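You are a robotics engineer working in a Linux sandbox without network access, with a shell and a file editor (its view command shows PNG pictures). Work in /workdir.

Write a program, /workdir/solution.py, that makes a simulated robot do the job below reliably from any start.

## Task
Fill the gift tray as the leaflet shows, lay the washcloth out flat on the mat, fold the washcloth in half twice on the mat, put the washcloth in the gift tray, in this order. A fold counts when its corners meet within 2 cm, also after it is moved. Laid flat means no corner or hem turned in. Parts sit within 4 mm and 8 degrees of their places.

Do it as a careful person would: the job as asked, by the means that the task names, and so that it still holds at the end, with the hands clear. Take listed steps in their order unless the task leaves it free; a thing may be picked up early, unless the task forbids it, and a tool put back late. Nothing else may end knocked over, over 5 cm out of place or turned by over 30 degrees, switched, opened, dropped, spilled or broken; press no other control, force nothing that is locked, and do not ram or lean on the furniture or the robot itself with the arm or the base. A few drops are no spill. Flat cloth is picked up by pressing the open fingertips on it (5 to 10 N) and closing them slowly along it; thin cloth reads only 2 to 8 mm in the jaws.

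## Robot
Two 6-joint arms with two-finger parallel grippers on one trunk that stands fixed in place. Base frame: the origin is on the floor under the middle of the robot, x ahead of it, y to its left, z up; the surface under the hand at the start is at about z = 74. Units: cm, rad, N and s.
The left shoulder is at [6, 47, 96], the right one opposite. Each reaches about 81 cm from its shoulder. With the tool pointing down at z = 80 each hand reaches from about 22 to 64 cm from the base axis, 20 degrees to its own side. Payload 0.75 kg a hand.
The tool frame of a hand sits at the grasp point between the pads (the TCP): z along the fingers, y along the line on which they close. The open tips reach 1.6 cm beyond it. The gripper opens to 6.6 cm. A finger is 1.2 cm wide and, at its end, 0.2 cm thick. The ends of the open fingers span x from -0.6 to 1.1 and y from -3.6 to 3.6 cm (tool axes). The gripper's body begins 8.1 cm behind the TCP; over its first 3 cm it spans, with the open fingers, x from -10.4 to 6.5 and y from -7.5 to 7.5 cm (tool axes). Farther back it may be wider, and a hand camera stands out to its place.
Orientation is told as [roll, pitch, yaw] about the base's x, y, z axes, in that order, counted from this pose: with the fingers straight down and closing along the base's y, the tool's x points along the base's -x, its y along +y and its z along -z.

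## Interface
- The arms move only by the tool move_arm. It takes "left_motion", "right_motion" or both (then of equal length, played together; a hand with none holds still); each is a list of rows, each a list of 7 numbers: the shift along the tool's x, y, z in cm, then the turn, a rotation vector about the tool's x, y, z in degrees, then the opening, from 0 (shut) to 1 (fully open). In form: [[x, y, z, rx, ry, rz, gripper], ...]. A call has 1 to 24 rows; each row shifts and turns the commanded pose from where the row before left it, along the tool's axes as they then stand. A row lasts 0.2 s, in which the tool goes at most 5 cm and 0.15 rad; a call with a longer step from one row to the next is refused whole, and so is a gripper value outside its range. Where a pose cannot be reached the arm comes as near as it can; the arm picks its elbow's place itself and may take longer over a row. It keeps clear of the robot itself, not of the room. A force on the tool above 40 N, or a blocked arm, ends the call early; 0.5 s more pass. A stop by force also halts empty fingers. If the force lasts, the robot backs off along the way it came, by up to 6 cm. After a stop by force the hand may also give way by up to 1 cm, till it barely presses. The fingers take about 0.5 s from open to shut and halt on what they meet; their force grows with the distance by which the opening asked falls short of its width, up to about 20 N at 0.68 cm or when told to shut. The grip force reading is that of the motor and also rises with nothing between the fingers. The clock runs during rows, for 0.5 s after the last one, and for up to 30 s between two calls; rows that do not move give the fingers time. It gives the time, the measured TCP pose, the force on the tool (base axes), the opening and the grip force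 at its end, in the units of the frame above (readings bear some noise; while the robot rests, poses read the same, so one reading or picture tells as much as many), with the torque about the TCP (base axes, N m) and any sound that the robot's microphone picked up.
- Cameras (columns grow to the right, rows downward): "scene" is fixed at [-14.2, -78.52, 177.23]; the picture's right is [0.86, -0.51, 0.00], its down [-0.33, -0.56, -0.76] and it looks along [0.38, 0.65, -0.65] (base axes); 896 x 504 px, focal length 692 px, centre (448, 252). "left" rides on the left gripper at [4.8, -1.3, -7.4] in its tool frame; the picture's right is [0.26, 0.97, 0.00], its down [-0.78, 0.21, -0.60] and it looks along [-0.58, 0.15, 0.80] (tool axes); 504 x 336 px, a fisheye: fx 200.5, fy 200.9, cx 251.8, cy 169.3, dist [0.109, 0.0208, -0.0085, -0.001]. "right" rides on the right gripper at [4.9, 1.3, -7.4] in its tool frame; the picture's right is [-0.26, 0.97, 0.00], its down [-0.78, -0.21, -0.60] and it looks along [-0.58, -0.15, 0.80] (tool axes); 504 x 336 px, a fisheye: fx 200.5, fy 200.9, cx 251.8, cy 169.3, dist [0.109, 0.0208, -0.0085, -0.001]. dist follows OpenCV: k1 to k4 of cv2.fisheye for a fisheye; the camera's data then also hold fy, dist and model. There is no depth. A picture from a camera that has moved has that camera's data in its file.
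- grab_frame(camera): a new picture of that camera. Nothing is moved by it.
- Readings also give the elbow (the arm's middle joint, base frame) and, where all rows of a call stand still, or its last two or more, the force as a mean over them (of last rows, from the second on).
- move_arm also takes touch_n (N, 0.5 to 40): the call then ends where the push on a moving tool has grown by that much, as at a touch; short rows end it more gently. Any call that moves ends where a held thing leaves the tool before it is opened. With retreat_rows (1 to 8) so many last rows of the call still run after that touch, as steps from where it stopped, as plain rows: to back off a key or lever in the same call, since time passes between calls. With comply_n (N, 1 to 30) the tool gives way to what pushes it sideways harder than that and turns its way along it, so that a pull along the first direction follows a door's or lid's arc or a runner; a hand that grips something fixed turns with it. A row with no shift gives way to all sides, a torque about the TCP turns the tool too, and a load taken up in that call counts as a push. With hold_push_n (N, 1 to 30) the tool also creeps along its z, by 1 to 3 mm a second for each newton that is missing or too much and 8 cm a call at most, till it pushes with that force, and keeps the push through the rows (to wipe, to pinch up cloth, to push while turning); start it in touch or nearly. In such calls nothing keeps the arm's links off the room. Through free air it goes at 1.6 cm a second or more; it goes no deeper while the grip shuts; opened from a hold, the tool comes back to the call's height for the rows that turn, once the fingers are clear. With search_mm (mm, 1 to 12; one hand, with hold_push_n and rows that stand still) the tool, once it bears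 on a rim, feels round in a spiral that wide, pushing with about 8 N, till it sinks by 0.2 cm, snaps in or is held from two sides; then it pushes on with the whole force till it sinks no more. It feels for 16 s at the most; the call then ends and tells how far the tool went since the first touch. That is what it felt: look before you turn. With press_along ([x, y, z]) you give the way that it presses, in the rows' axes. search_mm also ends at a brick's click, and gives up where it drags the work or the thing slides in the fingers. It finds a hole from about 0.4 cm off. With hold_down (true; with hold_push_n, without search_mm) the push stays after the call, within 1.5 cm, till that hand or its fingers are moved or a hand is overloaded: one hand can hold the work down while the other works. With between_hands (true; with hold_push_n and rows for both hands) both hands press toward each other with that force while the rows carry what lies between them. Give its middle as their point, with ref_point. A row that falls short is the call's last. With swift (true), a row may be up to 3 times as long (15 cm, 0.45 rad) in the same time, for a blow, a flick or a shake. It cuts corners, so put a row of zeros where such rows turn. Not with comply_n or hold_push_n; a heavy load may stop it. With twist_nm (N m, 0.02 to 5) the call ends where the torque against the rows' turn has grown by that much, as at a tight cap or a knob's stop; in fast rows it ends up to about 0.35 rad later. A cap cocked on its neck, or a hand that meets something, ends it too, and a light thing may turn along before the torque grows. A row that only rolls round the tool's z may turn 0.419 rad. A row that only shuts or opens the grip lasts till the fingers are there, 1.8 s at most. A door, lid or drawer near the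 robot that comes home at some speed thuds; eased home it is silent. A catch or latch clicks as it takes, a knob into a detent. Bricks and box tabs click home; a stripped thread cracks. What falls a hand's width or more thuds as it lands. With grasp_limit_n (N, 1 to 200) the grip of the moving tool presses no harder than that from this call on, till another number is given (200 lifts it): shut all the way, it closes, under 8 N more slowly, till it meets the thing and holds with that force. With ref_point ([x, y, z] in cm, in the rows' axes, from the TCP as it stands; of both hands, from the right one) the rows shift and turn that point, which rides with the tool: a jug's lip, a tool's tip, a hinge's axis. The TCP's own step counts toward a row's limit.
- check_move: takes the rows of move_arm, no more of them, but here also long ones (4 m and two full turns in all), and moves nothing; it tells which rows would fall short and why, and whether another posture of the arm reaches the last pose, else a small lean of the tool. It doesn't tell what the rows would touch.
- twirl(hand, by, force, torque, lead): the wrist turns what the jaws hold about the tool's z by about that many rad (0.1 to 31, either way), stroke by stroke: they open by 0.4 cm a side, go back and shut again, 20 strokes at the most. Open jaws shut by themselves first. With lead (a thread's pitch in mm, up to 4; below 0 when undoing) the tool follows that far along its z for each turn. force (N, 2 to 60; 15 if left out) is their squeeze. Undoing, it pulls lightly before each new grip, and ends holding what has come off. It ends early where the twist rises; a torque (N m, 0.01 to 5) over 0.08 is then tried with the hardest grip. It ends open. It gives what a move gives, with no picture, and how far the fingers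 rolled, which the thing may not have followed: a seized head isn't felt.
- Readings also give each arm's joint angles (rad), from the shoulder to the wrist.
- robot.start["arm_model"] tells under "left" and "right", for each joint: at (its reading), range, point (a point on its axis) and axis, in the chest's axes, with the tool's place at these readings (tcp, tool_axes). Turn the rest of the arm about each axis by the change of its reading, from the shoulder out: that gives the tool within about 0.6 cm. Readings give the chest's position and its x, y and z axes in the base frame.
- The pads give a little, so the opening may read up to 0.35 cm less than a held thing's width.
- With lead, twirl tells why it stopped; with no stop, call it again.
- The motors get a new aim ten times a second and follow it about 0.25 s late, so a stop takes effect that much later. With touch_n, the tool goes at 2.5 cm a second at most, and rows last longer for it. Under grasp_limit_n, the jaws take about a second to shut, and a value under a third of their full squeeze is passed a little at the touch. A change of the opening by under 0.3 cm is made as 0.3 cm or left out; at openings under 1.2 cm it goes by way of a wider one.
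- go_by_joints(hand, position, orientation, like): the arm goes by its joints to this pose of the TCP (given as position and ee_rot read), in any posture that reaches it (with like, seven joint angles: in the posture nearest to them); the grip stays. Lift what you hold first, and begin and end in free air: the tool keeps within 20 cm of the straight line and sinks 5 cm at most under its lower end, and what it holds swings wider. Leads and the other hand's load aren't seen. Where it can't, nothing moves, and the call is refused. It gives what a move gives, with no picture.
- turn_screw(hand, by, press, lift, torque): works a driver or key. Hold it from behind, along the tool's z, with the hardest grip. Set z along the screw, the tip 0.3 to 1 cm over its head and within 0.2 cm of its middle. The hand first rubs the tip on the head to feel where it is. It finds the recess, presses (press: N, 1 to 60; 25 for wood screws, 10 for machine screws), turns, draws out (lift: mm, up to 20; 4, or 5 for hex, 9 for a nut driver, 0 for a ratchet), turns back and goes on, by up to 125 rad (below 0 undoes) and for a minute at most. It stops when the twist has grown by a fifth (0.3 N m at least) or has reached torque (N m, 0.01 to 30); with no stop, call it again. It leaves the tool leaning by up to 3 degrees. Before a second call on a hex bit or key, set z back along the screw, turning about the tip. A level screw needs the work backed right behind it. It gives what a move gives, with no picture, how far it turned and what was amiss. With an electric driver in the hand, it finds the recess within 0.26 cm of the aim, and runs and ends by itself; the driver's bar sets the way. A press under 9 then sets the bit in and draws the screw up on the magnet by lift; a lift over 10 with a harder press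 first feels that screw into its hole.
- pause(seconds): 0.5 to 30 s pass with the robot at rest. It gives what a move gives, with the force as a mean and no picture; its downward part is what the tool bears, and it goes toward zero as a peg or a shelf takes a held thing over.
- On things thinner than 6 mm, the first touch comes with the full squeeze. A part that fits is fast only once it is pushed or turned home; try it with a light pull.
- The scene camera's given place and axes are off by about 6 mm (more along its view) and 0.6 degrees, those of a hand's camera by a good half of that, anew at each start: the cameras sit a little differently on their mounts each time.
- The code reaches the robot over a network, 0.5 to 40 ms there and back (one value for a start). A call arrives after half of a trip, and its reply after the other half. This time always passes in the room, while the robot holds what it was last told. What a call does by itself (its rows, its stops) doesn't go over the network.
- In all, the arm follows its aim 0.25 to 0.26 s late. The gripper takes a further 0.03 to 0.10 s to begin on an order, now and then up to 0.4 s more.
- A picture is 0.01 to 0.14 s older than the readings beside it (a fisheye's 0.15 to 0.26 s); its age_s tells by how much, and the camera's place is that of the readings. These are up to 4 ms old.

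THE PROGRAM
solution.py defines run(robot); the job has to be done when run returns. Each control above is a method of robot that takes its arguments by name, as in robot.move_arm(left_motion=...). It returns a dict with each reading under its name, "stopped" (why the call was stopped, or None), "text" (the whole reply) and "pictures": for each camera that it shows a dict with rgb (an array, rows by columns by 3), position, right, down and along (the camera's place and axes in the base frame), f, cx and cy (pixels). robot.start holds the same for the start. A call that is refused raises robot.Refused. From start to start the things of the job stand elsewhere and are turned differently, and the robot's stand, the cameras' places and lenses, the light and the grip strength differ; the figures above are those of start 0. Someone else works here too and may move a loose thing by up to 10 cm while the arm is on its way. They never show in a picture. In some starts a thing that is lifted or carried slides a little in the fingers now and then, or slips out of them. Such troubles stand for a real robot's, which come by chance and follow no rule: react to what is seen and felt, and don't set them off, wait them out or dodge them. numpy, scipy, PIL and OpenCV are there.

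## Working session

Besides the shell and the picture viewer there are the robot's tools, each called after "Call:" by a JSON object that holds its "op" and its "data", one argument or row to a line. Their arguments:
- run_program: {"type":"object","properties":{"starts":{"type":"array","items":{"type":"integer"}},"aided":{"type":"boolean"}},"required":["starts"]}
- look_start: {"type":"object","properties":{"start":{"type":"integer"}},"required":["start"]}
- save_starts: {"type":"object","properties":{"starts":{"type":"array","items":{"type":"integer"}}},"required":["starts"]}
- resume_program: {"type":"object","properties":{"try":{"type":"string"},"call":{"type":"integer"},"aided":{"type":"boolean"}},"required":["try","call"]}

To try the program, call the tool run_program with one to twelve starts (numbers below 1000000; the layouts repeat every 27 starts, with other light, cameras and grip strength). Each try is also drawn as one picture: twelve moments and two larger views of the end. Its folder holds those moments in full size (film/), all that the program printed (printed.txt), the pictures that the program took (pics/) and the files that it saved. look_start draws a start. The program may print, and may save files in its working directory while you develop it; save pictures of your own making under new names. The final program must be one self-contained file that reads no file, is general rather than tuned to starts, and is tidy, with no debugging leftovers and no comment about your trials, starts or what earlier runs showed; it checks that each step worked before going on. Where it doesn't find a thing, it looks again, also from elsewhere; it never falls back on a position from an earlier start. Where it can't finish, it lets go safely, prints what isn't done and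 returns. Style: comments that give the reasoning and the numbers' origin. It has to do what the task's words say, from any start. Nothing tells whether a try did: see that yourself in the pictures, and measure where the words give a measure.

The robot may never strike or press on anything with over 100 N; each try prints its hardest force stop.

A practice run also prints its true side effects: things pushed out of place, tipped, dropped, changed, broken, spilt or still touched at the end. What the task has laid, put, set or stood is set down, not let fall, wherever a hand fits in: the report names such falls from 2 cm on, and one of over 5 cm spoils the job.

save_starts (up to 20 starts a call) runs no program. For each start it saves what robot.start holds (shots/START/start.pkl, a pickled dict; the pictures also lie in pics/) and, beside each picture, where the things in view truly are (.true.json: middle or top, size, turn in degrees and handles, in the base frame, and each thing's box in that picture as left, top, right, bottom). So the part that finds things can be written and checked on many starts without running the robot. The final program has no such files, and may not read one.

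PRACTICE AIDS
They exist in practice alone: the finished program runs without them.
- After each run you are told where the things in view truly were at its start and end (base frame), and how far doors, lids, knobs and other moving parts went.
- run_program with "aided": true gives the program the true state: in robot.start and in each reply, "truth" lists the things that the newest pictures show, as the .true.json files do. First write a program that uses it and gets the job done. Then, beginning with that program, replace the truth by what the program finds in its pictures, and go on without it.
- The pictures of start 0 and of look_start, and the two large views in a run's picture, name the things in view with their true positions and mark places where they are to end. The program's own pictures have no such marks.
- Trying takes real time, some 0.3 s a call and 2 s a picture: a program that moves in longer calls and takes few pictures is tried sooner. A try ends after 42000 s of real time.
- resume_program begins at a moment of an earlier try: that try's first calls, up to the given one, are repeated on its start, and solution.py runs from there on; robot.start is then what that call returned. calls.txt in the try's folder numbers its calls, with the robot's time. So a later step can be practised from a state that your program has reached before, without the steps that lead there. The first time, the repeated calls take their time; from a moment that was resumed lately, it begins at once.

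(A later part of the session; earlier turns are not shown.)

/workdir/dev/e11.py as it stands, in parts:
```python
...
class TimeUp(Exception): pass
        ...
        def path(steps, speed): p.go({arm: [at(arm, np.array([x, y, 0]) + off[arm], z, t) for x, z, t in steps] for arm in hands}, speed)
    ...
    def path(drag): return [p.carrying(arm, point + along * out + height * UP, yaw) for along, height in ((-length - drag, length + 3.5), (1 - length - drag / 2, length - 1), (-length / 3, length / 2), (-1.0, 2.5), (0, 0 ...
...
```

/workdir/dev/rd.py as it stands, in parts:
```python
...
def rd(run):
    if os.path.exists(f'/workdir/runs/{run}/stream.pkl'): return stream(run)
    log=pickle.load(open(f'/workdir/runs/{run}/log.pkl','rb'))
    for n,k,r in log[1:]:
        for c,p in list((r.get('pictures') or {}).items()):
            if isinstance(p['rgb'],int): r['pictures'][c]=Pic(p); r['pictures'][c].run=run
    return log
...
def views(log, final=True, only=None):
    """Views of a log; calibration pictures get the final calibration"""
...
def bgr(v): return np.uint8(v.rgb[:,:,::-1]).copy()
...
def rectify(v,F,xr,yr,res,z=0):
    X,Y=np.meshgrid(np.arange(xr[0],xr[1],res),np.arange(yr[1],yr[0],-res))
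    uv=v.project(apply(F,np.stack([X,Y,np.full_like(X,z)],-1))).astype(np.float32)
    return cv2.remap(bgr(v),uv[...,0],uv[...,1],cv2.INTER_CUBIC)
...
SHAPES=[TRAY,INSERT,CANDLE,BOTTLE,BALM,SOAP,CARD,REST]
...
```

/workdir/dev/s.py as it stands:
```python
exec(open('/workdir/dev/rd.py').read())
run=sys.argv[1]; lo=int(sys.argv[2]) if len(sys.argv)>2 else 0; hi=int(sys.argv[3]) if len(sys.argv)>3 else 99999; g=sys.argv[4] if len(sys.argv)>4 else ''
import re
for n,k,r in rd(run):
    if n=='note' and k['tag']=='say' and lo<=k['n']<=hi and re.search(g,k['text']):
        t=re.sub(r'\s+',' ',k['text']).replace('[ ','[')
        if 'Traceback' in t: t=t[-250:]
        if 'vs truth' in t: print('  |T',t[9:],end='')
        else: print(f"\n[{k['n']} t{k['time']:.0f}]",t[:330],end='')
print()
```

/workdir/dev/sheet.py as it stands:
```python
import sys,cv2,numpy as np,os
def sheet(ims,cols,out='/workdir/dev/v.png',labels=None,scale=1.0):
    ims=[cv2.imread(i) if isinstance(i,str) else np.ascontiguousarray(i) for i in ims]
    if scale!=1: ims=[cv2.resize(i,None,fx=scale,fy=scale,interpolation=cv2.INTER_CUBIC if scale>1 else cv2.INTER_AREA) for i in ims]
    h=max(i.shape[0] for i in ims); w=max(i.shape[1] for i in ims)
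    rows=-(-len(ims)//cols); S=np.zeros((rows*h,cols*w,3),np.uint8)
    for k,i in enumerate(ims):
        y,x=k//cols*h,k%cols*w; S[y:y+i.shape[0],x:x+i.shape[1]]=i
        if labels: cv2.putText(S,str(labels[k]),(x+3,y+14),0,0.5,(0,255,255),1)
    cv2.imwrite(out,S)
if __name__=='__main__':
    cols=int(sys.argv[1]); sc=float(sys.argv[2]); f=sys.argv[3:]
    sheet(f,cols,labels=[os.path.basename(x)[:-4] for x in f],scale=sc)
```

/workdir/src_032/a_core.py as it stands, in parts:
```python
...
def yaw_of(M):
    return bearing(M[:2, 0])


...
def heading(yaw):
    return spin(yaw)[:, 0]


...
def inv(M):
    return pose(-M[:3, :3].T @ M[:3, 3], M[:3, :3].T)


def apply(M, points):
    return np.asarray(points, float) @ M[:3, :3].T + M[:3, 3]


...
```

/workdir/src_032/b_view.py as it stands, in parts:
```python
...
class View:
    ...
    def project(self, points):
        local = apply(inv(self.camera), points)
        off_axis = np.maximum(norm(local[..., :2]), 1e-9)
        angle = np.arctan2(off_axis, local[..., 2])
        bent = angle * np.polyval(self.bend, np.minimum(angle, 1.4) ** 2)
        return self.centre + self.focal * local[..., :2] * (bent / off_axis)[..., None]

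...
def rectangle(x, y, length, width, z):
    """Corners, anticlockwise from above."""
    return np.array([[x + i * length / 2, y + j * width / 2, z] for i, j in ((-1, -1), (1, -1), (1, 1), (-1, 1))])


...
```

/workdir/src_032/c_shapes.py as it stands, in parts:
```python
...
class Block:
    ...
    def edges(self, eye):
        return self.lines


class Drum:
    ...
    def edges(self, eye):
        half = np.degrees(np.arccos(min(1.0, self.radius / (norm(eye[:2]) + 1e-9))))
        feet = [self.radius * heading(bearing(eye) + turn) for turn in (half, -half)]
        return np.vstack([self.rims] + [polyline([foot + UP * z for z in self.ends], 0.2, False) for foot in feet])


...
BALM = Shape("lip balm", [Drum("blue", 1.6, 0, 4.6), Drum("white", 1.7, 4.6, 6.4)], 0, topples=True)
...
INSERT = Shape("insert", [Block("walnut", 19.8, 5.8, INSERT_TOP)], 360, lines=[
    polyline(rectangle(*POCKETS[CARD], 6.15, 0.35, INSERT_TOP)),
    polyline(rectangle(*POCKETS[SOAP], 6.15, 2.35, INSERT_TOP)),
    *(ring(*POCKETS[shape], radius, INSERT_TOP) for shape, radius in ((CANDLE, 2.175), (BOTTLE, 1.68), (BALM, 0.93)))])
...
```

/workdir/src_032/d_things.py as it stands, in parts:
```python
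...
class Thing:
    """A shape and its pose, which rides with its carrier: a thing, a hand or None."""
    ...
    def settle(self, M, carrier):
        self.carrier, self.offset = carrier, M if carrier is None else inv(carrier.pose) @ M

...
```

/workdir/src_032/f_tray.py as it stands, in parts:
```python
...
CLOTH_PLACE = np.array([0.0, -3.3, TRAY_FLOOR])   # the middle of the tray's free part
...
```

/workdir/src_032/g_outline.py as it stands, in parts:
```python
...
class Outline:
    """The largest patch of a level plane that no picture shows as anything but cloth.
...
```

View /workdir/dev/v.png

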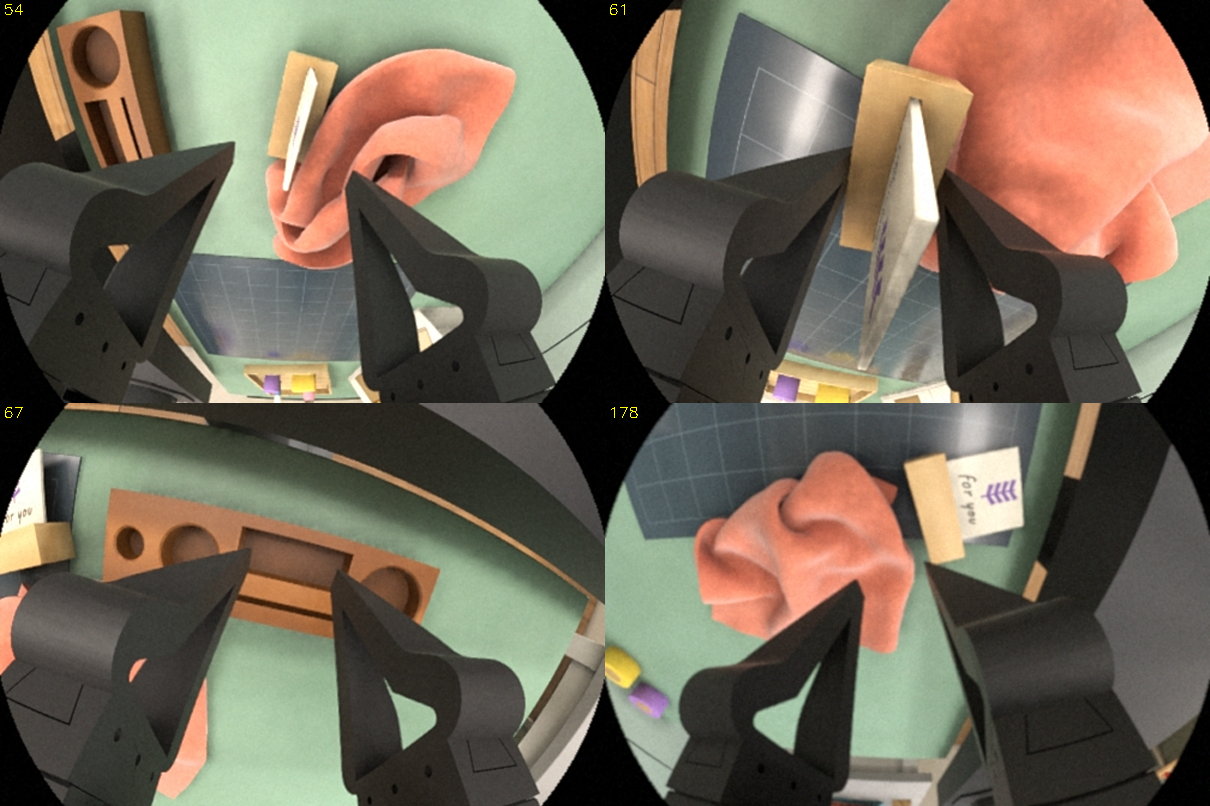

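```bash
cd /workdir && python3 dev/s.py 032_start500 0 9999 '' | awk -F'[t\\]]' '{ if ($2>425) print }' | cut -c1-170 | head -70
```

```text
[329 t426] sweep [0.23 -0.44 1.28] [0.67 -0.51 1.42 16.09 7.62 0.15] [-1.1 -1.2 1.1]
[330 t427] sweep [0.35 -0.67 0.71] [0.83 -0.51 1.36 16.17 7.18 0.36] [1.3 -2.7 11.3]
[331 t429] sweep [0.46 -0.89 0.41] [0.92 -0.65 1.22 16.29 7.11 0.19] [-0.4 -0.1 10.1]
[334 t431] refit lip balm held [-1.44 0.1 0.53 0.57 16.22 0.07] 0.74 55
[337 t435] refit lip balm held [-0.09 0.01 0.11 -0.1 0.17 0. ] 0.59 44
[337 t435] refit insert [0.36 -0.51 0.03 -0.04 0.05 6.72] 0.15 17
[343 t443] refit insert [-0. 0.1 -0. -0.02 -0.02 -3.99] 0.52 17
[343 t443] refit insert [-0.07 -0.47 0.02 -0.04 -0. -4.09] 0.63 92
[347 t449] refit lip balm held [0.02 -0.02 -0.02 -0.11 -0.03 0.04] 0.7 52
[347 t449] refit insert [0.4 -0.04 0.06 -0.03 -0.04 2.03] 0.2 23
[351 t453] way [0.91 0.41 0. ]
[352 t454] sweep [-0.25 -0.12 -0.3 ] [-0.29 -0.33 -0.42 -7.53 16.55 -0.28] [1.8 1.3 5.3]
[353 t456] sweep [0.45 0.21 -0.67] [0.27 -0.25 -0.92 -7.86 17.14 -0.37] [-3.9 -2.7 4. ]
[354 t457] sweep [0.82 0.37 -0.7 ] [0.62 0.01 -1.14 -7.71 17.28 -0.3 ] [-3. -1.6 1.4]
[355 t458] sweep [1.05 0.48 -0.82] [0.98 0.19 -0.91 -7.5 16.68 -0.31] [-1. -0.7 0.5]
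[356 t460] sweep [0.98 0.19 -1.21] [1.13 0.48 -0.85 0.13 -0.48 0.59] [6.1 2.3 1.6]
[357 t462] sweep [1.13 0.48 -2. ] [1.78 0.47 -1.43 0.23 -0.87 0.24] [1.1 0.6 7.7]
[364 t468] refit insert [0.08 -0.19 0.02 -0. -0.05 1.66] 0.39 29
[364 t468] seated lip balm [-0.25 0.26 -0.02 0.1 0.06 0. ] 0.09
[370 t475] refit insert [-0.29 -0.25 -0. 0. 0. 0.28] 0.32 11
[370 t475] seated lip balm [-0.07 -0.33 0.02 -1.67 -0.04 -0. ] 0.38
[370 t475] LOST the lip balm is not in its seat
[376 t483] refit insert [-0.05 -0.24 -0. -0.01 0. 0.69] 0.46 21
[376 t483] refit insert [-0.07 -0.07 -0.03 -0.11 -0.05 0.11] 0.54 136
[385 t497] refit lip balm [-0.07 -0.09 0.14 -8.1 -1.53 -0.47] 0.37 53
[385 t497] LOST the lip balm is no longer where it was
[391 t504] refit insert [-0.05 -0.13 -0.01 -0.04 0.02 0.4 ] 0.69 42
[400 t518] refit lip balm [-0.24 -0.39 -0.01 -5.98 -4.38 -0.64] 0.48 54
[403 t523] take lip balm [-0.19 -0.03 -0.13] [-0.1 1. 0.9]
[404 t524] width 0.0
[406 t527] LOST the right hand missed the lip balm
[412 t534] refit insert [-0.01 -0.13 -0.01 -0.04 0.02 0.14] 0.65 34
[421 t547] refit lip balm [-0.22 -0.43 0.05 -6.59 0.02 -0.38] 0.4 46
[421 t547] LOST the lip balm is no longer where it was
[427 t554] refit insert [-0.07 -0.18 -0.02 -0.05 0.04 0.54] 0.71 40
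[436 t570] refit lip balm [-0.59 -1.04 -0.04 -5. 7.58 1.25] 0.28 39
[436 t570] LOST the lip balm is no longer where it was
[445 t610] refit lip balm [-0.02 0.12 -0.07 3.41 0.02 0. ] 0.36 37
[445 t610] LOST the lip balm is no longer where it was
[452 t618] refit insert [-0.06 -0.22 0.01 0.02 -0.02 0.83] 0.54 31
[452 t618] refit insert [-0.06 -0.55 0.03 -0.01 0.04 0.42] 0.49 127
[461 t634] refit lip balm [-0.22 0.09 -0.01 0.11 -0.06 -0.39] 0.28 39
[461 t634] LOST the lip balm is no longer where it was
[467 t644] refit insert [-0.02 -0.16 -0.02 -0.01 0.02 0.19] 0.7 54
[476 t659] refit lip balm [0.15 0.3 0.32 -7.84 1.86 -1.16] 0.3 42
[476 t659] LOST the lip balm is no longer where it was
[482 t669] LOST the fallen lip balm cannot be gripped
[488 t681] refit insert [-0.06 -0.22 0.02 0.02 -0.03 0.91] 0.63 33
[497 t695] refit lip balm [-0.15 -0.08 -0.08 0.22 1.51 0.24] 0.39 47
[497 t695] LOST the lip balm is no longer where it was
[524 t736] refit lip balm [-0.13 -0.04 -0.12 -2. 0.85 -0.02] 0.41 41
[524 t736] LOST the lip balm is no longer where it was
[534 t752] refit lip balm [0.59 0.01 -0.09 1.55 -1.53 0.13] 0.49 51
[537 t756] excess 0.24977555301659038
[538 t757] take lip balm [-0.05 -0.03 -0.13] [1.6 1.2 -0.6]
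[539 t758] width 0.0
[541 t761] LOST the right hand missed the lip balm
[547 t768] refit insert [-0.04 -0.13 -0. -0.01 -0. 0.26] 0.58 21
[553 t776] shape), 8 if last else 4) ~~~~~~~~~~~~^^^^^^^^^^^^^^^^^^^^^^^^^^^^^^^^^^^^^^^^^^^^^^^^^^^^^^^^^^^ File "solution.py", line 1647, in persist raise Trouble(f"the
[555 t784] DONE stand_clear
```

```bash
cd /workdir && python3 dev/s.py 032_start500 300 330 '' | cut -c1-150; python3 - <<'E'
import sys; sys.path.insert(0,'/workdir/dev')
from rd import *
log=rd('032_start500'); notes={k['n']:k for n,k,r in log if n=='note' and k['tag']=='view'}
V=[v for v in views(log,only=range(305,392))]; print([v.n for v in V])
ims=[]
for v in V:
    im=bgr(v); T=notes[v.n]['things']
    for sh in (INSERT,BALM):
        M=T[sh.name]; e=sh.edges(apply(inv(M),v.eye))
        for p in v.project(apply(M,e[::2,:3])).astype(int):
            if 0<=p[0]<504 and 0<=p[1]<336: im[p[1],p[0]]=(0,255,0) if sh is INSERT else (0,0,255)
    ims.append(im[:260,60:460])
S=[k for k,v in enumerate(V) if v.n in (307,310,316,320,322,334,337,340,343,347,362,364,367,370,385)]
sheet([ims[k] for k in S][:12],3,labels=[V[k].n for k in S],scale=1.1)
E
```

```text
[300 t388] refit lip balm held [0.02 -0.02 0.12 -0.46 -0.53 -0.02] 0.71 46
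[300 t388] refit insert [-0. -0. -0.01 -0.08 0.01 -0.21] 0.66 75
[302 t390] way [0.9 0.44 0. ]
[303 t392] sweep [-0.25 -0.12 -0.3 ] [-0.23 -0.15 -0.12 -7.94 16.26 0.1 ] [1.3 -0.3 4.9]
[304 t393] sweep [0.45 0.22 -0.37] [0.22 0.08 -0.4 -8.18 16.63 -0.15] [-6.1 -2.6 1. ]
[305 t394] sweep [0.67 0.33 -0.82] [0.62 0.09 -0.66 -8.14 16.47 -0.27] [-6.3 -3.8 3.9]
[306 t396] sweep [0.62 0.09 -1.1 ] [1. 0.13 -0.86 0.07 -0.63 0.2 ] [4.9 1.4 -0.2]
[307 t398] sweep [1. 0.13 -2. ] [1.11 0.19 -1.06 0.17 -0.51 0.2 ] [-9.8 -4.5 15.2]
[310 t401] refit lip balm held [-0.78 0.04 0.16 -0.05 8.67 0.02] 0.68 50
[313 t403] refit lip balm held [0.14 -0.01 0.03 -0.13 -1.97 -0. ] 0.68 47
[313 t403] refit insert [-0.25 0.51 0.07 -0.03 -0.07 0.73] 0.31 36
[319 t411] refit insert [-0.11 0.12 -0. -0.01 -0.02 -3.66] 0.39 18
[319 t411] refit insert [0.08 -0.5 0.04 -0.06 -0.06 -4.37] 0.61 91
[323 t418] refit lip balm held [0.03 0.01 -0.09 -0.02 0.74 -0. ] 0.58 40
[323 t418] refit insert [0.22 0.01 -0.07 -0.06 0.07 -0.28] 0.22 25
[327 t422] way [0.46 -0.89 0. ]
[328 t423] sweep [-0.13 0.25 -0.3 ] [1.49 -0.41 1.53 16.71 5.35 -1.05] [0.7 -7.3 19.3]
[329 t426] sweep [0.23 -0.44 1.28] [0.67 -0.51 1.42 16.09 7.62 0.15] [-1.1 -1.2 1.1]
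[330 t427] sweep [0.35 -0.67 0.71] [0.83 -0.51 1.36 16.17 7.18 0.36] [1.3 -2.7 11.3]
[310, 313, 316, 319, 323, 334, 337, 340, 343, 347, 361, 364, 367, 370, 373, 376, 379, 382, 385, 388, 391]
```

View /workdir/dev/v.png

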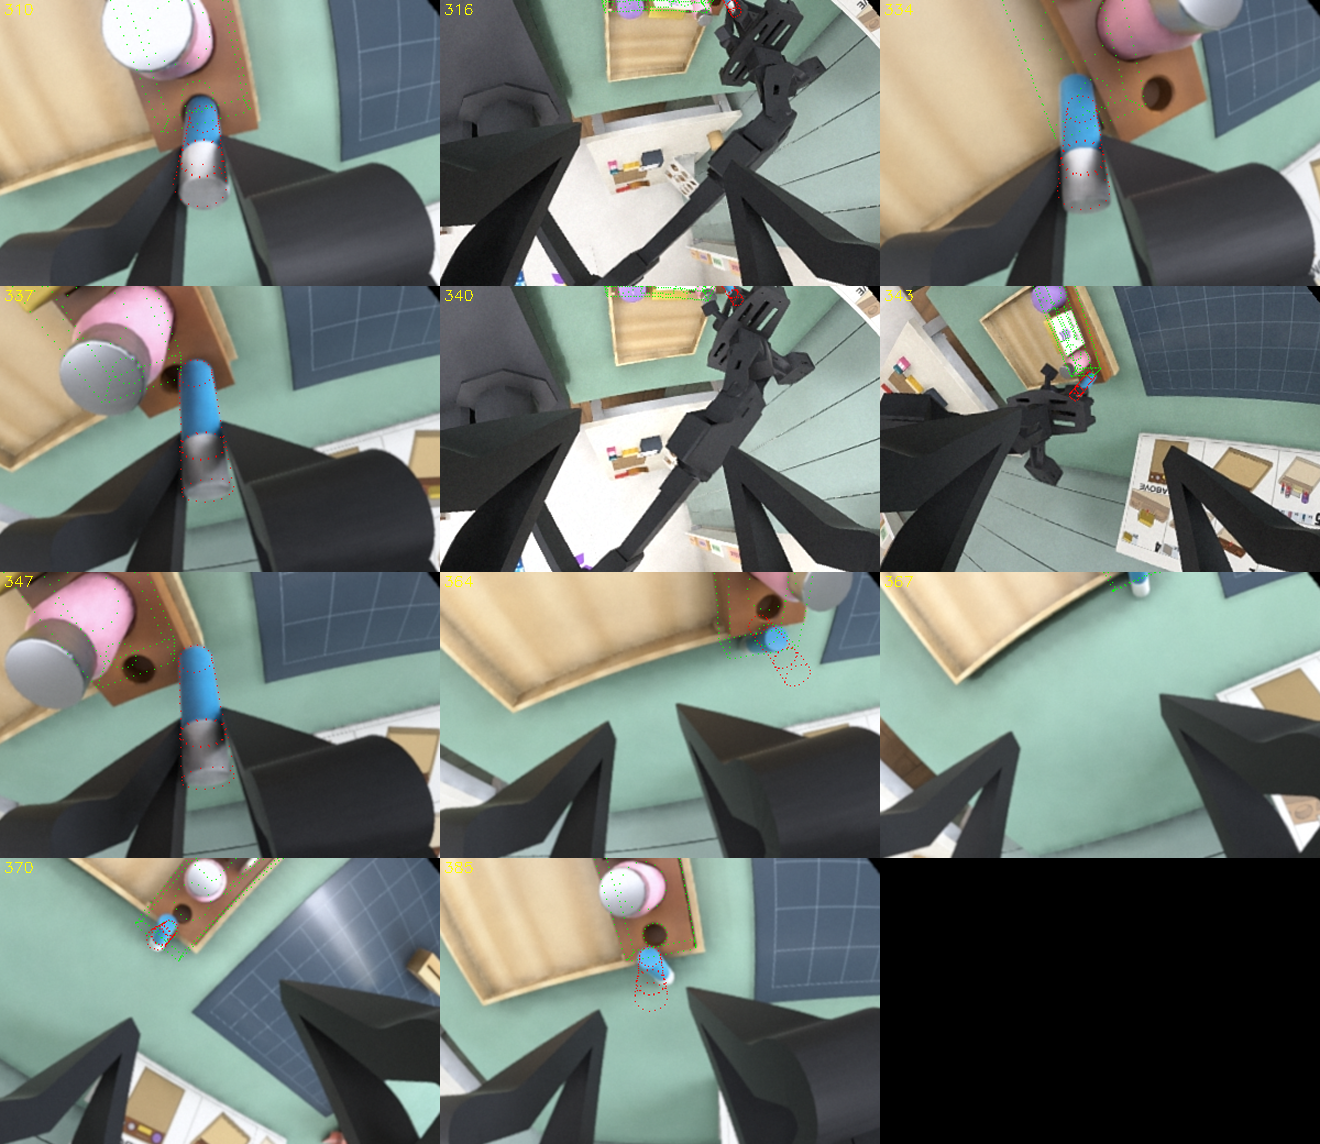

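```bash
cd /workdir && for s in 510 489 492 497 509 511; do echo == $s; python3 dev/s.py 032_start$s 0 9999 '^(size|guess|odds|LOST|stage cshut|stage lifted r|stage lifted l \S+ \S+ \S+ \S+$|STOP|wall)' | awk -F'[t\\]]' '{ if ($2>480) print }' | grep -v "wall\|lip balm\|candle\|soap" | cut -c1-210; done
```

```text
== 510
[457 t620] size [29.77 15.68] 451 -85.0
[480 t659] guess (1, 3, [[-0.4, -0.1, 0.5], [-0.0, -0.3, 1.6]]) (0, 3, [[0.0, -0.8, 0.3], [-0.8, -0.0, 0.8]]) misfit 7.0
[480 t659] odds 0.775
[500 t688] size [15.63 15.58] 228 -84.0
[520 t715] guess (2, 5, [[-1.4, -0.2, 0.4], [-1.0, -0.3, 0.8], [0.0, -0.0, 1.8], [-1.5, -0.3, 2.5]]) misfit 17.0
[520 t715] odds 0.71
[520 t715] LOST the washcloth's corners are only 71% likely to meet
[624 t867] size [30.2 15.85] 447 -90.0
[647 t905] guess (1, 3, [[-1.0, 0.0, 0.3], [0.0, -0.6, 1.6]]) (0, 3, [[0.0, -1.3, 0.3], [-1.3, 0.0, 0.7]]) misfit 7.0
[647 t905] odds 0.555
[656 t917] stage lifted l [39.69 19.19 78.58] w0.9
[667 t933] size [15.37 15.42] 223 -89.0
[687 t961] guess (2, 5, [[-1.0, -0.4, 0.3], [-0.1, -0.9, 0.9], [-0.0, -0.0, 2.1], [-0.7, -1.0, 2.5]]) misfit 16.0
[687 t961] odds 0.785
[696 t973] stage cshut r [35.24 -2.03 74.68] w1.7
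[718 t1011] size [17.41 16.82] 251 -57.0
[718 t1011] LOST the washcloth does not lie in its place
[852 t1211] size [31.17 15.95] 454 -87.0
[875 t1249] guess (1, 3, [[-0.8, 0.0, 0.4], [0.0, -1.0, 0.6]]) (0, 3, [[0.0, -1.1, 0.4], [-1.2, 0.0, 1.2]]) misfit 11.0
[875 t1249] odds 0.555
[884 t1261] stage lifted l [40.17 17.95 78.76] w1.09
[895 t1278] size [14.99 15.55] 218 -87.0
[914 t1306] guess (2, 5, [[-0.9, -0.2, 0.3], [-0.0, -1.1, 0.8], [-0.1, -0.0, 2.0], [-0.5, -0.9, 2.7]]) misfit 17.0
[914 t1306] odds 0.805
[923 t1319] stage cshut r [37.32 -3.91 75.11] w1.31
[948 t1358] size [16.39 16.12] 238 -60.0
[948 t1358] LOST the washcloth does not lie in its place
[962 t1381] STOP stopped in row 12 (right hand): the held thing left the tool; the commanded pose is now th
[962 t1381] LOST a hand was stopped on its way
[1076 t1549] size [29.96 15.45] 442 -85.0
[1099 t1587] guess (1, 3, [[-0.4, -0.0, 0.3], [-0.0, -0.6, 1.2]]) (0, 3, [[0.0, -0.4, 0.3], [-0.8, -0.0, 1.4]]) misfit 7.0
[1099 t1587] odds 0.905
[1108 t1599] stage lifted l [39.35 18.63 78.61] w0.62
[1119 t1616] size [15.18 15.62] 224 -85.0
[1139 t1643] guess (2, 5, [[-0.8, -0.2, 0.3], [-0.4, -0.5, 0.8], [-0.0, -0.1, 1.6], [-1.3, -0.2, 2.1]]) misfit 16.0
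[1139 t1643] odds 0.855
[1147 t1655] STOP stopped in row 2 (right hand): the held thing left the tool; the commanded pose is now the
[1149 t1658] stage cshut r [36.73 -2.83 74.89] w1.55
[1174 t1698] size [15.97 16.44] 239 -63.0
[1174 t1698] LOST the washcloth does not lie in its place
[1191 t1724] STOP stopped in row 4 (right hand): the held thing left the tool; the commanded pose is now the
[1191 t1724] LOST a hand was stopped on its way
[1228 t1782] LOST the cloth's tip is no longer where it was
[1268 t1842] LOST the cloth's tip is out of reach
[1276 t1850] LOST the cloth's tip is out of reach
[1289 t1870] LOST the right hand missed the cloth
[1361 t1969] STOP stopped in row 5 (right hand): the held thing left the tool; the commanded pose is now the
[1361 t1969] LOST a hand was stopped on its way
[1476 t2130] size [30.31 15.43] 445 -86.0
[1499 t2168] guess (1, 3, [[-0.4, -0.0, 0.3], [-0.0, -0.4, 1.3]]) (0, 3, [[0.0, -0.6, 0.3], [-0.9, -0.0, 1.1]]) misfit 8.0
[1499 t2168] odds 0.875
[1519 t2201] size [15.69 15.47] 231 -85.0
[1539 t2229] guess (2, 5, [[-0.7, -0.0, 0.3], [-0.4, -0.3, 0.8], [-0.0, -0.2, 1.8], [-1.1, -0.4, 2.4]]) misfit 14.0
[1539 t2229] odds 0.985
[1548 t2242] stage cshut r [36.91 -3.25 75.09] w1.31
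[1570 t2279] size [16.55 16.59] 241 -54.0
[1570 t2279] LOST the washcloth does not lie in its place
== 489
[439 t583] size [30.02 15.36] 437 91.0
[461 t622] guess (1, 3, [[-0.5, -0.2, 1.0], [-0.0, -0.5, 1.2]]) (0, 3, [[0.0, -0.6, 0.3], [-0.8, -0.0, 1.2]]) misfit 12.0
[461 t622] odds 0.795
[469 t634] stage lifted r [35.34 -16.45 78.62] w0.56
[480 t650] size [15.6 15.52] 230 94.0
[501 t684] guess (2, 5, [[-1.2, -0.5, 0.3], [-0.7, -0.7, 0.8], [-0.1, -0.2, 0.9], [-1.1, -1.3, 2.7]]) misfit 22.0
[501 t684] odds 0.585
[501 t684] LOST the washcloth's corners are only 58% likely to meet
[605 t834] size [31.37 15.46] 442 86.0
[628 t874] guess (1, 3, [[-0.3, -0.0, 0.2], [-0.0, -0.3, 1.8]]) (0, 3, [[-0.0, -1.4, 0.8], [-0.6, -0.0, 2.0]]) misfit 37.0
[628 t874] odds 0.495
[636 t885] stage lifted r [33.34 -14.94 78.79] w0.65
[647 t902] size [14.68 15.36] 213 87.0
[667 t932] guess (2, 5, [[-0.8, -0.1, 0.3], [-0.5, -0.4, 0.8], [-0.0, -0.0, 1.7], [-0.9, -0.7, 2.8]]) misfit 44.0
[667 t932] odds 0.945
[678 t948] stage cshut r [30.13 7.5 74.94] w1.24
[701 t985] size [15.65 16.14] 208 19.0
[710 t996] guess (3, 3, [[-0.7, -0.3, 0.3], [-0.4, -0.5, 0.7], [-0.0, -0.1, 1.4], [-0.9, -0.5, 2.7]]) misfit 46.0
[710 t996] odds 0.98
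== 492
[424 t553] size [30.19 15.52] 441 86.0
[447 t593] guess (1, 3, [[-0.1, -0.0, 0.4], [-0.1, -0.2, 1.5]]) (0, 3, [[-0.0, -0.8, 0.4], [-0.5, 0.0, 1.8]]) misfit 5.0
[447 t593] odds 0.745
[455 t605] stage lifted r [34.53 -14.27 78.69] w0.56
[466 t622] size [15.32 15.41] 225 86.0
[487 t656] guess (2, 5, [[-0.6, -0.1, 0.3], [-0.7, -0.3, 0.8], [-0.0, -0.1, 1.3], [-1.2, -0.7, 2.4]]) misfit 17.0
[487 t656] odds 0.965
[497 t672] STOP stopped in row 2 (right hand): the held thing left the tool; the commanded pose is now the
[499 t675] stage cshut r [31.39 8.44 74.93] w1.42
[522 t717] size [15.56 15.4 ] 227 -159.0
[531 t727] guess (3, 3, [[-0.7, -0.4, 0.3], [-0.8, -0.5, 0.8], [-0.0, -0.0, 1.7], [-1.2, -0.6, 2.7]]) misfit 19.0
[531 t727] odds 0.965
== 497
[385 t501] size [30.71 15.55] 446 88.0
[407 t541] guess (1, 3, [[-0.6, -0.0, 0.3], [0.0, -0.6, 1.2]]) (0, 3, [[-0.0, -0.8, 0.4], [-0.5, -0.0, 1.1]]) misfit 6.0
[407 t541] odds 0.66
[416 t553] stage lifted r [33.28 -21.01 78.62] w0.56
[427 t570] size [15.45 15.72] 226 88.0
[447 t598] guess (2, 5, [[-1.6, -0.0, 0.3], [-0.9, -0.6, 0.9], [-0.1, -0.6, 1.3], [-1.5, -1.0, 2.1]]) misfit 12.0
[447 t598] odds 0.575
[447 t598] LOST the washcloth's corners are only 57% likely to meet
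[479 t648] LOST the cloth's tip is no longer where it was
[495 t666] LOST the cloth's tip is no longer where it was
[617 t836] size [30.39 15.63] 451 89.0
[639 t874] guess (1, 3, [[-0.7, -0.0, 0.4], [0.0, -0.8, 1.1]]) (0, 3, [[0.0, -0.8, 0.4], [-1.0, -0.0, 1.1]]) misfit 7.0
[639 t874] odds 0.79
[648 t888] stage lifted r [34.02 -21.04 78.56] w0.59
[659 t904] size [15.14 15.64] 219 89.0
[679 t933] guess (2, 5, [[-0.7, -0.0, 0.3], [-0.1, -0.7, 0.8], [-0.2, -0.4, 1.8], [-0.9, -0.6, 2.6]]) misfit 13.0
[679 t933] odds 0.965
[689 t950] STOP stopped in row 2 (right hand): the held thing left the tool; the commanded pose is now the
[691 t952] stage cshut r [29.91 0.91 75.24] w1.09
[701 t966] STOP stopped in row 2 (right hand): the held thing left the tool; the commanded pose is now the
[703 t968] stage cshut r [30.16 1.95 74.93] w1.26
[726 t1011] size [15.14 16.07] 216 -162.0
[735 t1022] guess (3, 3, [[-0.8, -0.9, 0.5], [-0.1, -0.6, 0.9], [-0.1, -0.2, 1.3], [-0.9, -0.5, 2.7]]) misfit 17.0
[735 t1022] odds 0.98
== 509
[554 t903] STOP stopped in row 11 (left hand): the held thing left the tool; the commanded pose is now the
[554 t903] LOST the card rest slipped out of the left hand
[603 t968] LOST the left hand missed the cloth
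[715 t1139] size [30.24 15.63] 452 -89.0
[737 t1178] guess (1, 3, [[-0.5, -0.3, 0.7], [-0.0, -0.2, 1.6]]) (0, 3, [[0.0, -1.0, 0.3], [-0.8, -0.0, 1.3]]) misfit 32.0
[737 t1178] odds 0.735
[746 t1191] stage lifted l [33.19 19.79 78.68] w0.65
[757 t1207] size [14.96 15.72] 223 -91.0
[777 t1235] guess (2, 5, [[-0.9, -0.5, 0.3], [-0.4, -0.3, 0.7], [-0.0, -0.0, 1.3], [-0.9, -0.8, 2.6]]) misfit 38.0
[777 t1235] odds 0.87
[785 t1248] STOP stopped in row 2 (right hand): the held thing left the tool; the commanded pose is now the
[787 t1250] stage cshut r [29.21 -2.3 75.13] w1.23
[809 t1285] size [15.92 15.61] 231 -143.0
[818 t1295] guess (3, 3, [[-0.8, -0.8, 0.3], [-0.3, -0.5, 0.8], [-0.1, -0.1, 1.4], [-0.9, -0.6, 2.7]]) misfit 41.0
[818 t1295] odds 0.915
== 511
[389 t520] size [30.96 15.46] 443 87.0
[411 t559] guess (1, 3, [[-0.6, -0.0, 0.3], [0.0, -0.6, 1.2]]) (0, 3, [[0.0, -0.8, 0.4], [-0.5, 0.0, 1.4]]) misfit 7.0
[411 t559] odds 0.685
[420 t572] stage lifted r [32.8 -21.3 78.63] w0.71
[431 t589] size [15.32 15.46] 228 88.0
[451 t616] guess (2, 5, [[-0.7, -0.0, 0.3], [-0.2, -0.5, 0.8], [-0.0, -0.1, 1.7], [-1.3, -0.8, 2.0]]) misfit 14.0
[451 t616] odds 0.865
[460 t632] STOP stopped in row 1 (right hand): the held thing left the tool; the commanded pose is now the
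[462 t636] STOP stopped in row 2 (right hand): the held thing left the tool; the commanded pose is now the
[464 t638] stage cshut r [29.41 1.14 75.31] w1.21
[491 t681] size [15.49 15.45] 226 33.0
[500 t692] guess (3, 3, [[-0.9, -0.9, 0.4], [-0.3, -0.6, 0.9], [-0.1, -0.1, 1.2], [-1.4, -0.8, 2.8]]) misfit 15.0
[500 t692] odds 0.75
```

```bash
cd /workdir && cat > dev/t_b1.py <<'E'
import sys; sys.path.insert(0,'/workdir/dev')
from rd import *
D={489:(19,[34.6,-39.1],[[38.0,-30.3,76.6],[36.9,-31.5,74.7],[37.6,-30.0,74.8],[38.3,-29.6,75.3]]),
492:(-159,[47.5,-45],[[43.0,-53.6,75.3],[43.3,-53.6,74.8],[44.6,-53.4,76.4],[42.6,-53.9,75.9]]),
497:(-162,[46.7,-53.5],[[42.6,-61.6,75.2],[42.7,-62.9,75.9],[43.8,-62.4,76.6],[43.6,-61.9,74.8]]),
509:(-143,[45.2,-27.6],[[36.4,-25.7,74.8],[35.6,-25.8,77.1],[34.7,-26.1,75.4],[36.1,-26.6,75.3]]),
510:(-54,[50.1,-36.9],[[47.8,-45.6,77.3],[48.5,-46.9,76.2],[48.3,-46.5,75.2],[47.7,-45.4,74.8]]),
511:(33,[38,-47.8],[[40.6,-38.6,75.2],[39.9,-38.9,74.8],[39.4,-38.8,76.6],[39.9,-37.7,75.5]])}
for s,(b,m,C) in D.items():
    C=np.array(C); way=heading(b); out=heading(b+90); out=out*np.sign(out[:2]@(C[:,:2].mean(0)-m))
    X=np.c_[C@way,C@out,C[:,2]-74.5]; X[:,:2]-=X[:,:2].max(0); o=np.argsort(X[:,2]); print(s,o,X[o].round(1).tolist(),cdist(X[:,:2],X[:,:2]).max().round(2))
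E
python3 dev/t_b1.py; cat > dev/t_b2.py <<'E'
import sys; sys.path.insert(0,'/workdir/dev')
from rd import *
run=sys.argv[1]; log=rd(run); notes={k['n']:k for n,k,r in log if n=='note' and k['tag']=='view'}; ims=[]; lab=[]
for end in map(int,sys.argv[2:]):
    V=views(log,only=range(end-9,end+1)); T=notes[V[-1].n]['things']; print(end,[v.n for v in V],T['tray'][:3,3].round(1),round(yaw_of(T['tray'])))
    class B(Worker):
        def __init__(s):
            s.things={sh:Thing(sh) for sh in SHAPES}
            for sh in SHAPES: s.things[sh].settle(T[sh.name],None)
    b=B(); c=apply(T['tray'],CLOTH_PLACE); V=V[-3:]
    o=Outline(V,((14,c[1]-32),(72,c[1]+32)),bench=b); L=apply(inv(T['tray']),o.points)-CLOTH_PLACE; print('  extent',L.min(0)[:2],L.max(0)[:2])
    for v in V[-2:]:
        im=rectify(v,T['tray'],(-16,16),(-19,15),0.08,0.45); 
        for p in apply(inv(T['tray']),o.points): cv2.circle(im,(int((p[0]+16)/.08),int((15-p[1])/.08)),1,(255,0,0))
        cv2.rectangle(im,(int((16-10.6)/.08),int((15-13.8)/.08)),(int(26.6/.08),int(28.8/.08)),(0,255,0)); ims.append(im); lab.append(v.n)
sheet(ims,4,labels=lab,scale=0.8)
E
python3 dev/t_b2.py 032_start510 718 948 1174 1570
```

```text
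489 [1 2 3 0] [[-1.9, -1.3, 0.2], [-0.8, -0.2, 0.3], [0.0, 0.0, 0.8], [-0.5, -0.6, 2.1]] 2.36
492 [1 0 3 2] [[-0.8, -0.3, 0.3], [-0.5, -0.4, 0.8], [0.0, -0.2, 1.4], [-2.0, 0.0, 1.9]] 2.06
497 [3 0 1 2] [[-1.2, -0.7, 0.3], [-0.3, -1.3, 0.7], [0.0, 0.0, 1.4], [-1.2, -0.1, 2.1]] 1.44
509 [0 3 2 1] [[-1.6, -0.7, 0.3], [-0.8, -1.2, 0.8], [0.0, 0.0, 0.9], [-0.9, -0.3, 2.6]] 1.75
510 [3 2 1 0] [[-1.7, -0.2, 0.3], [-0.4, -0.1, 0.7], [0.0, 0.0, 1.7], [-1.5, -0.2, 2.8]] 1.7
511 [1 0 3 2] [[-0.8, -1.0, 0.3], [0.0, -1.1, 0.7], [-0.1, 0.0, 1.0], [-1.1, -0.7, 2.1]] 1.22
718 [709, 712, 715, 718] [ 49.  -34.4  74. ] 28
  extent [-6.26 -7.64] [11.36  8.57]
948 [939, 942, 945, 948] [ 48.9 -34.7  74.1] 27
  extent [-5.28 -7.4 ] [11.26  8.73]
1174 [1165, 1168, 1171, 1174] [ 48.8 -34.8  74.1] 27
  extent [-5.23 -8.11] [11.21  7.84]
1570 [1561, 1564, 1567, 1570] [ 48.8 -34.9  74.1] 27
  extent [-6.62 -7.46] [11.43  9.09]
```

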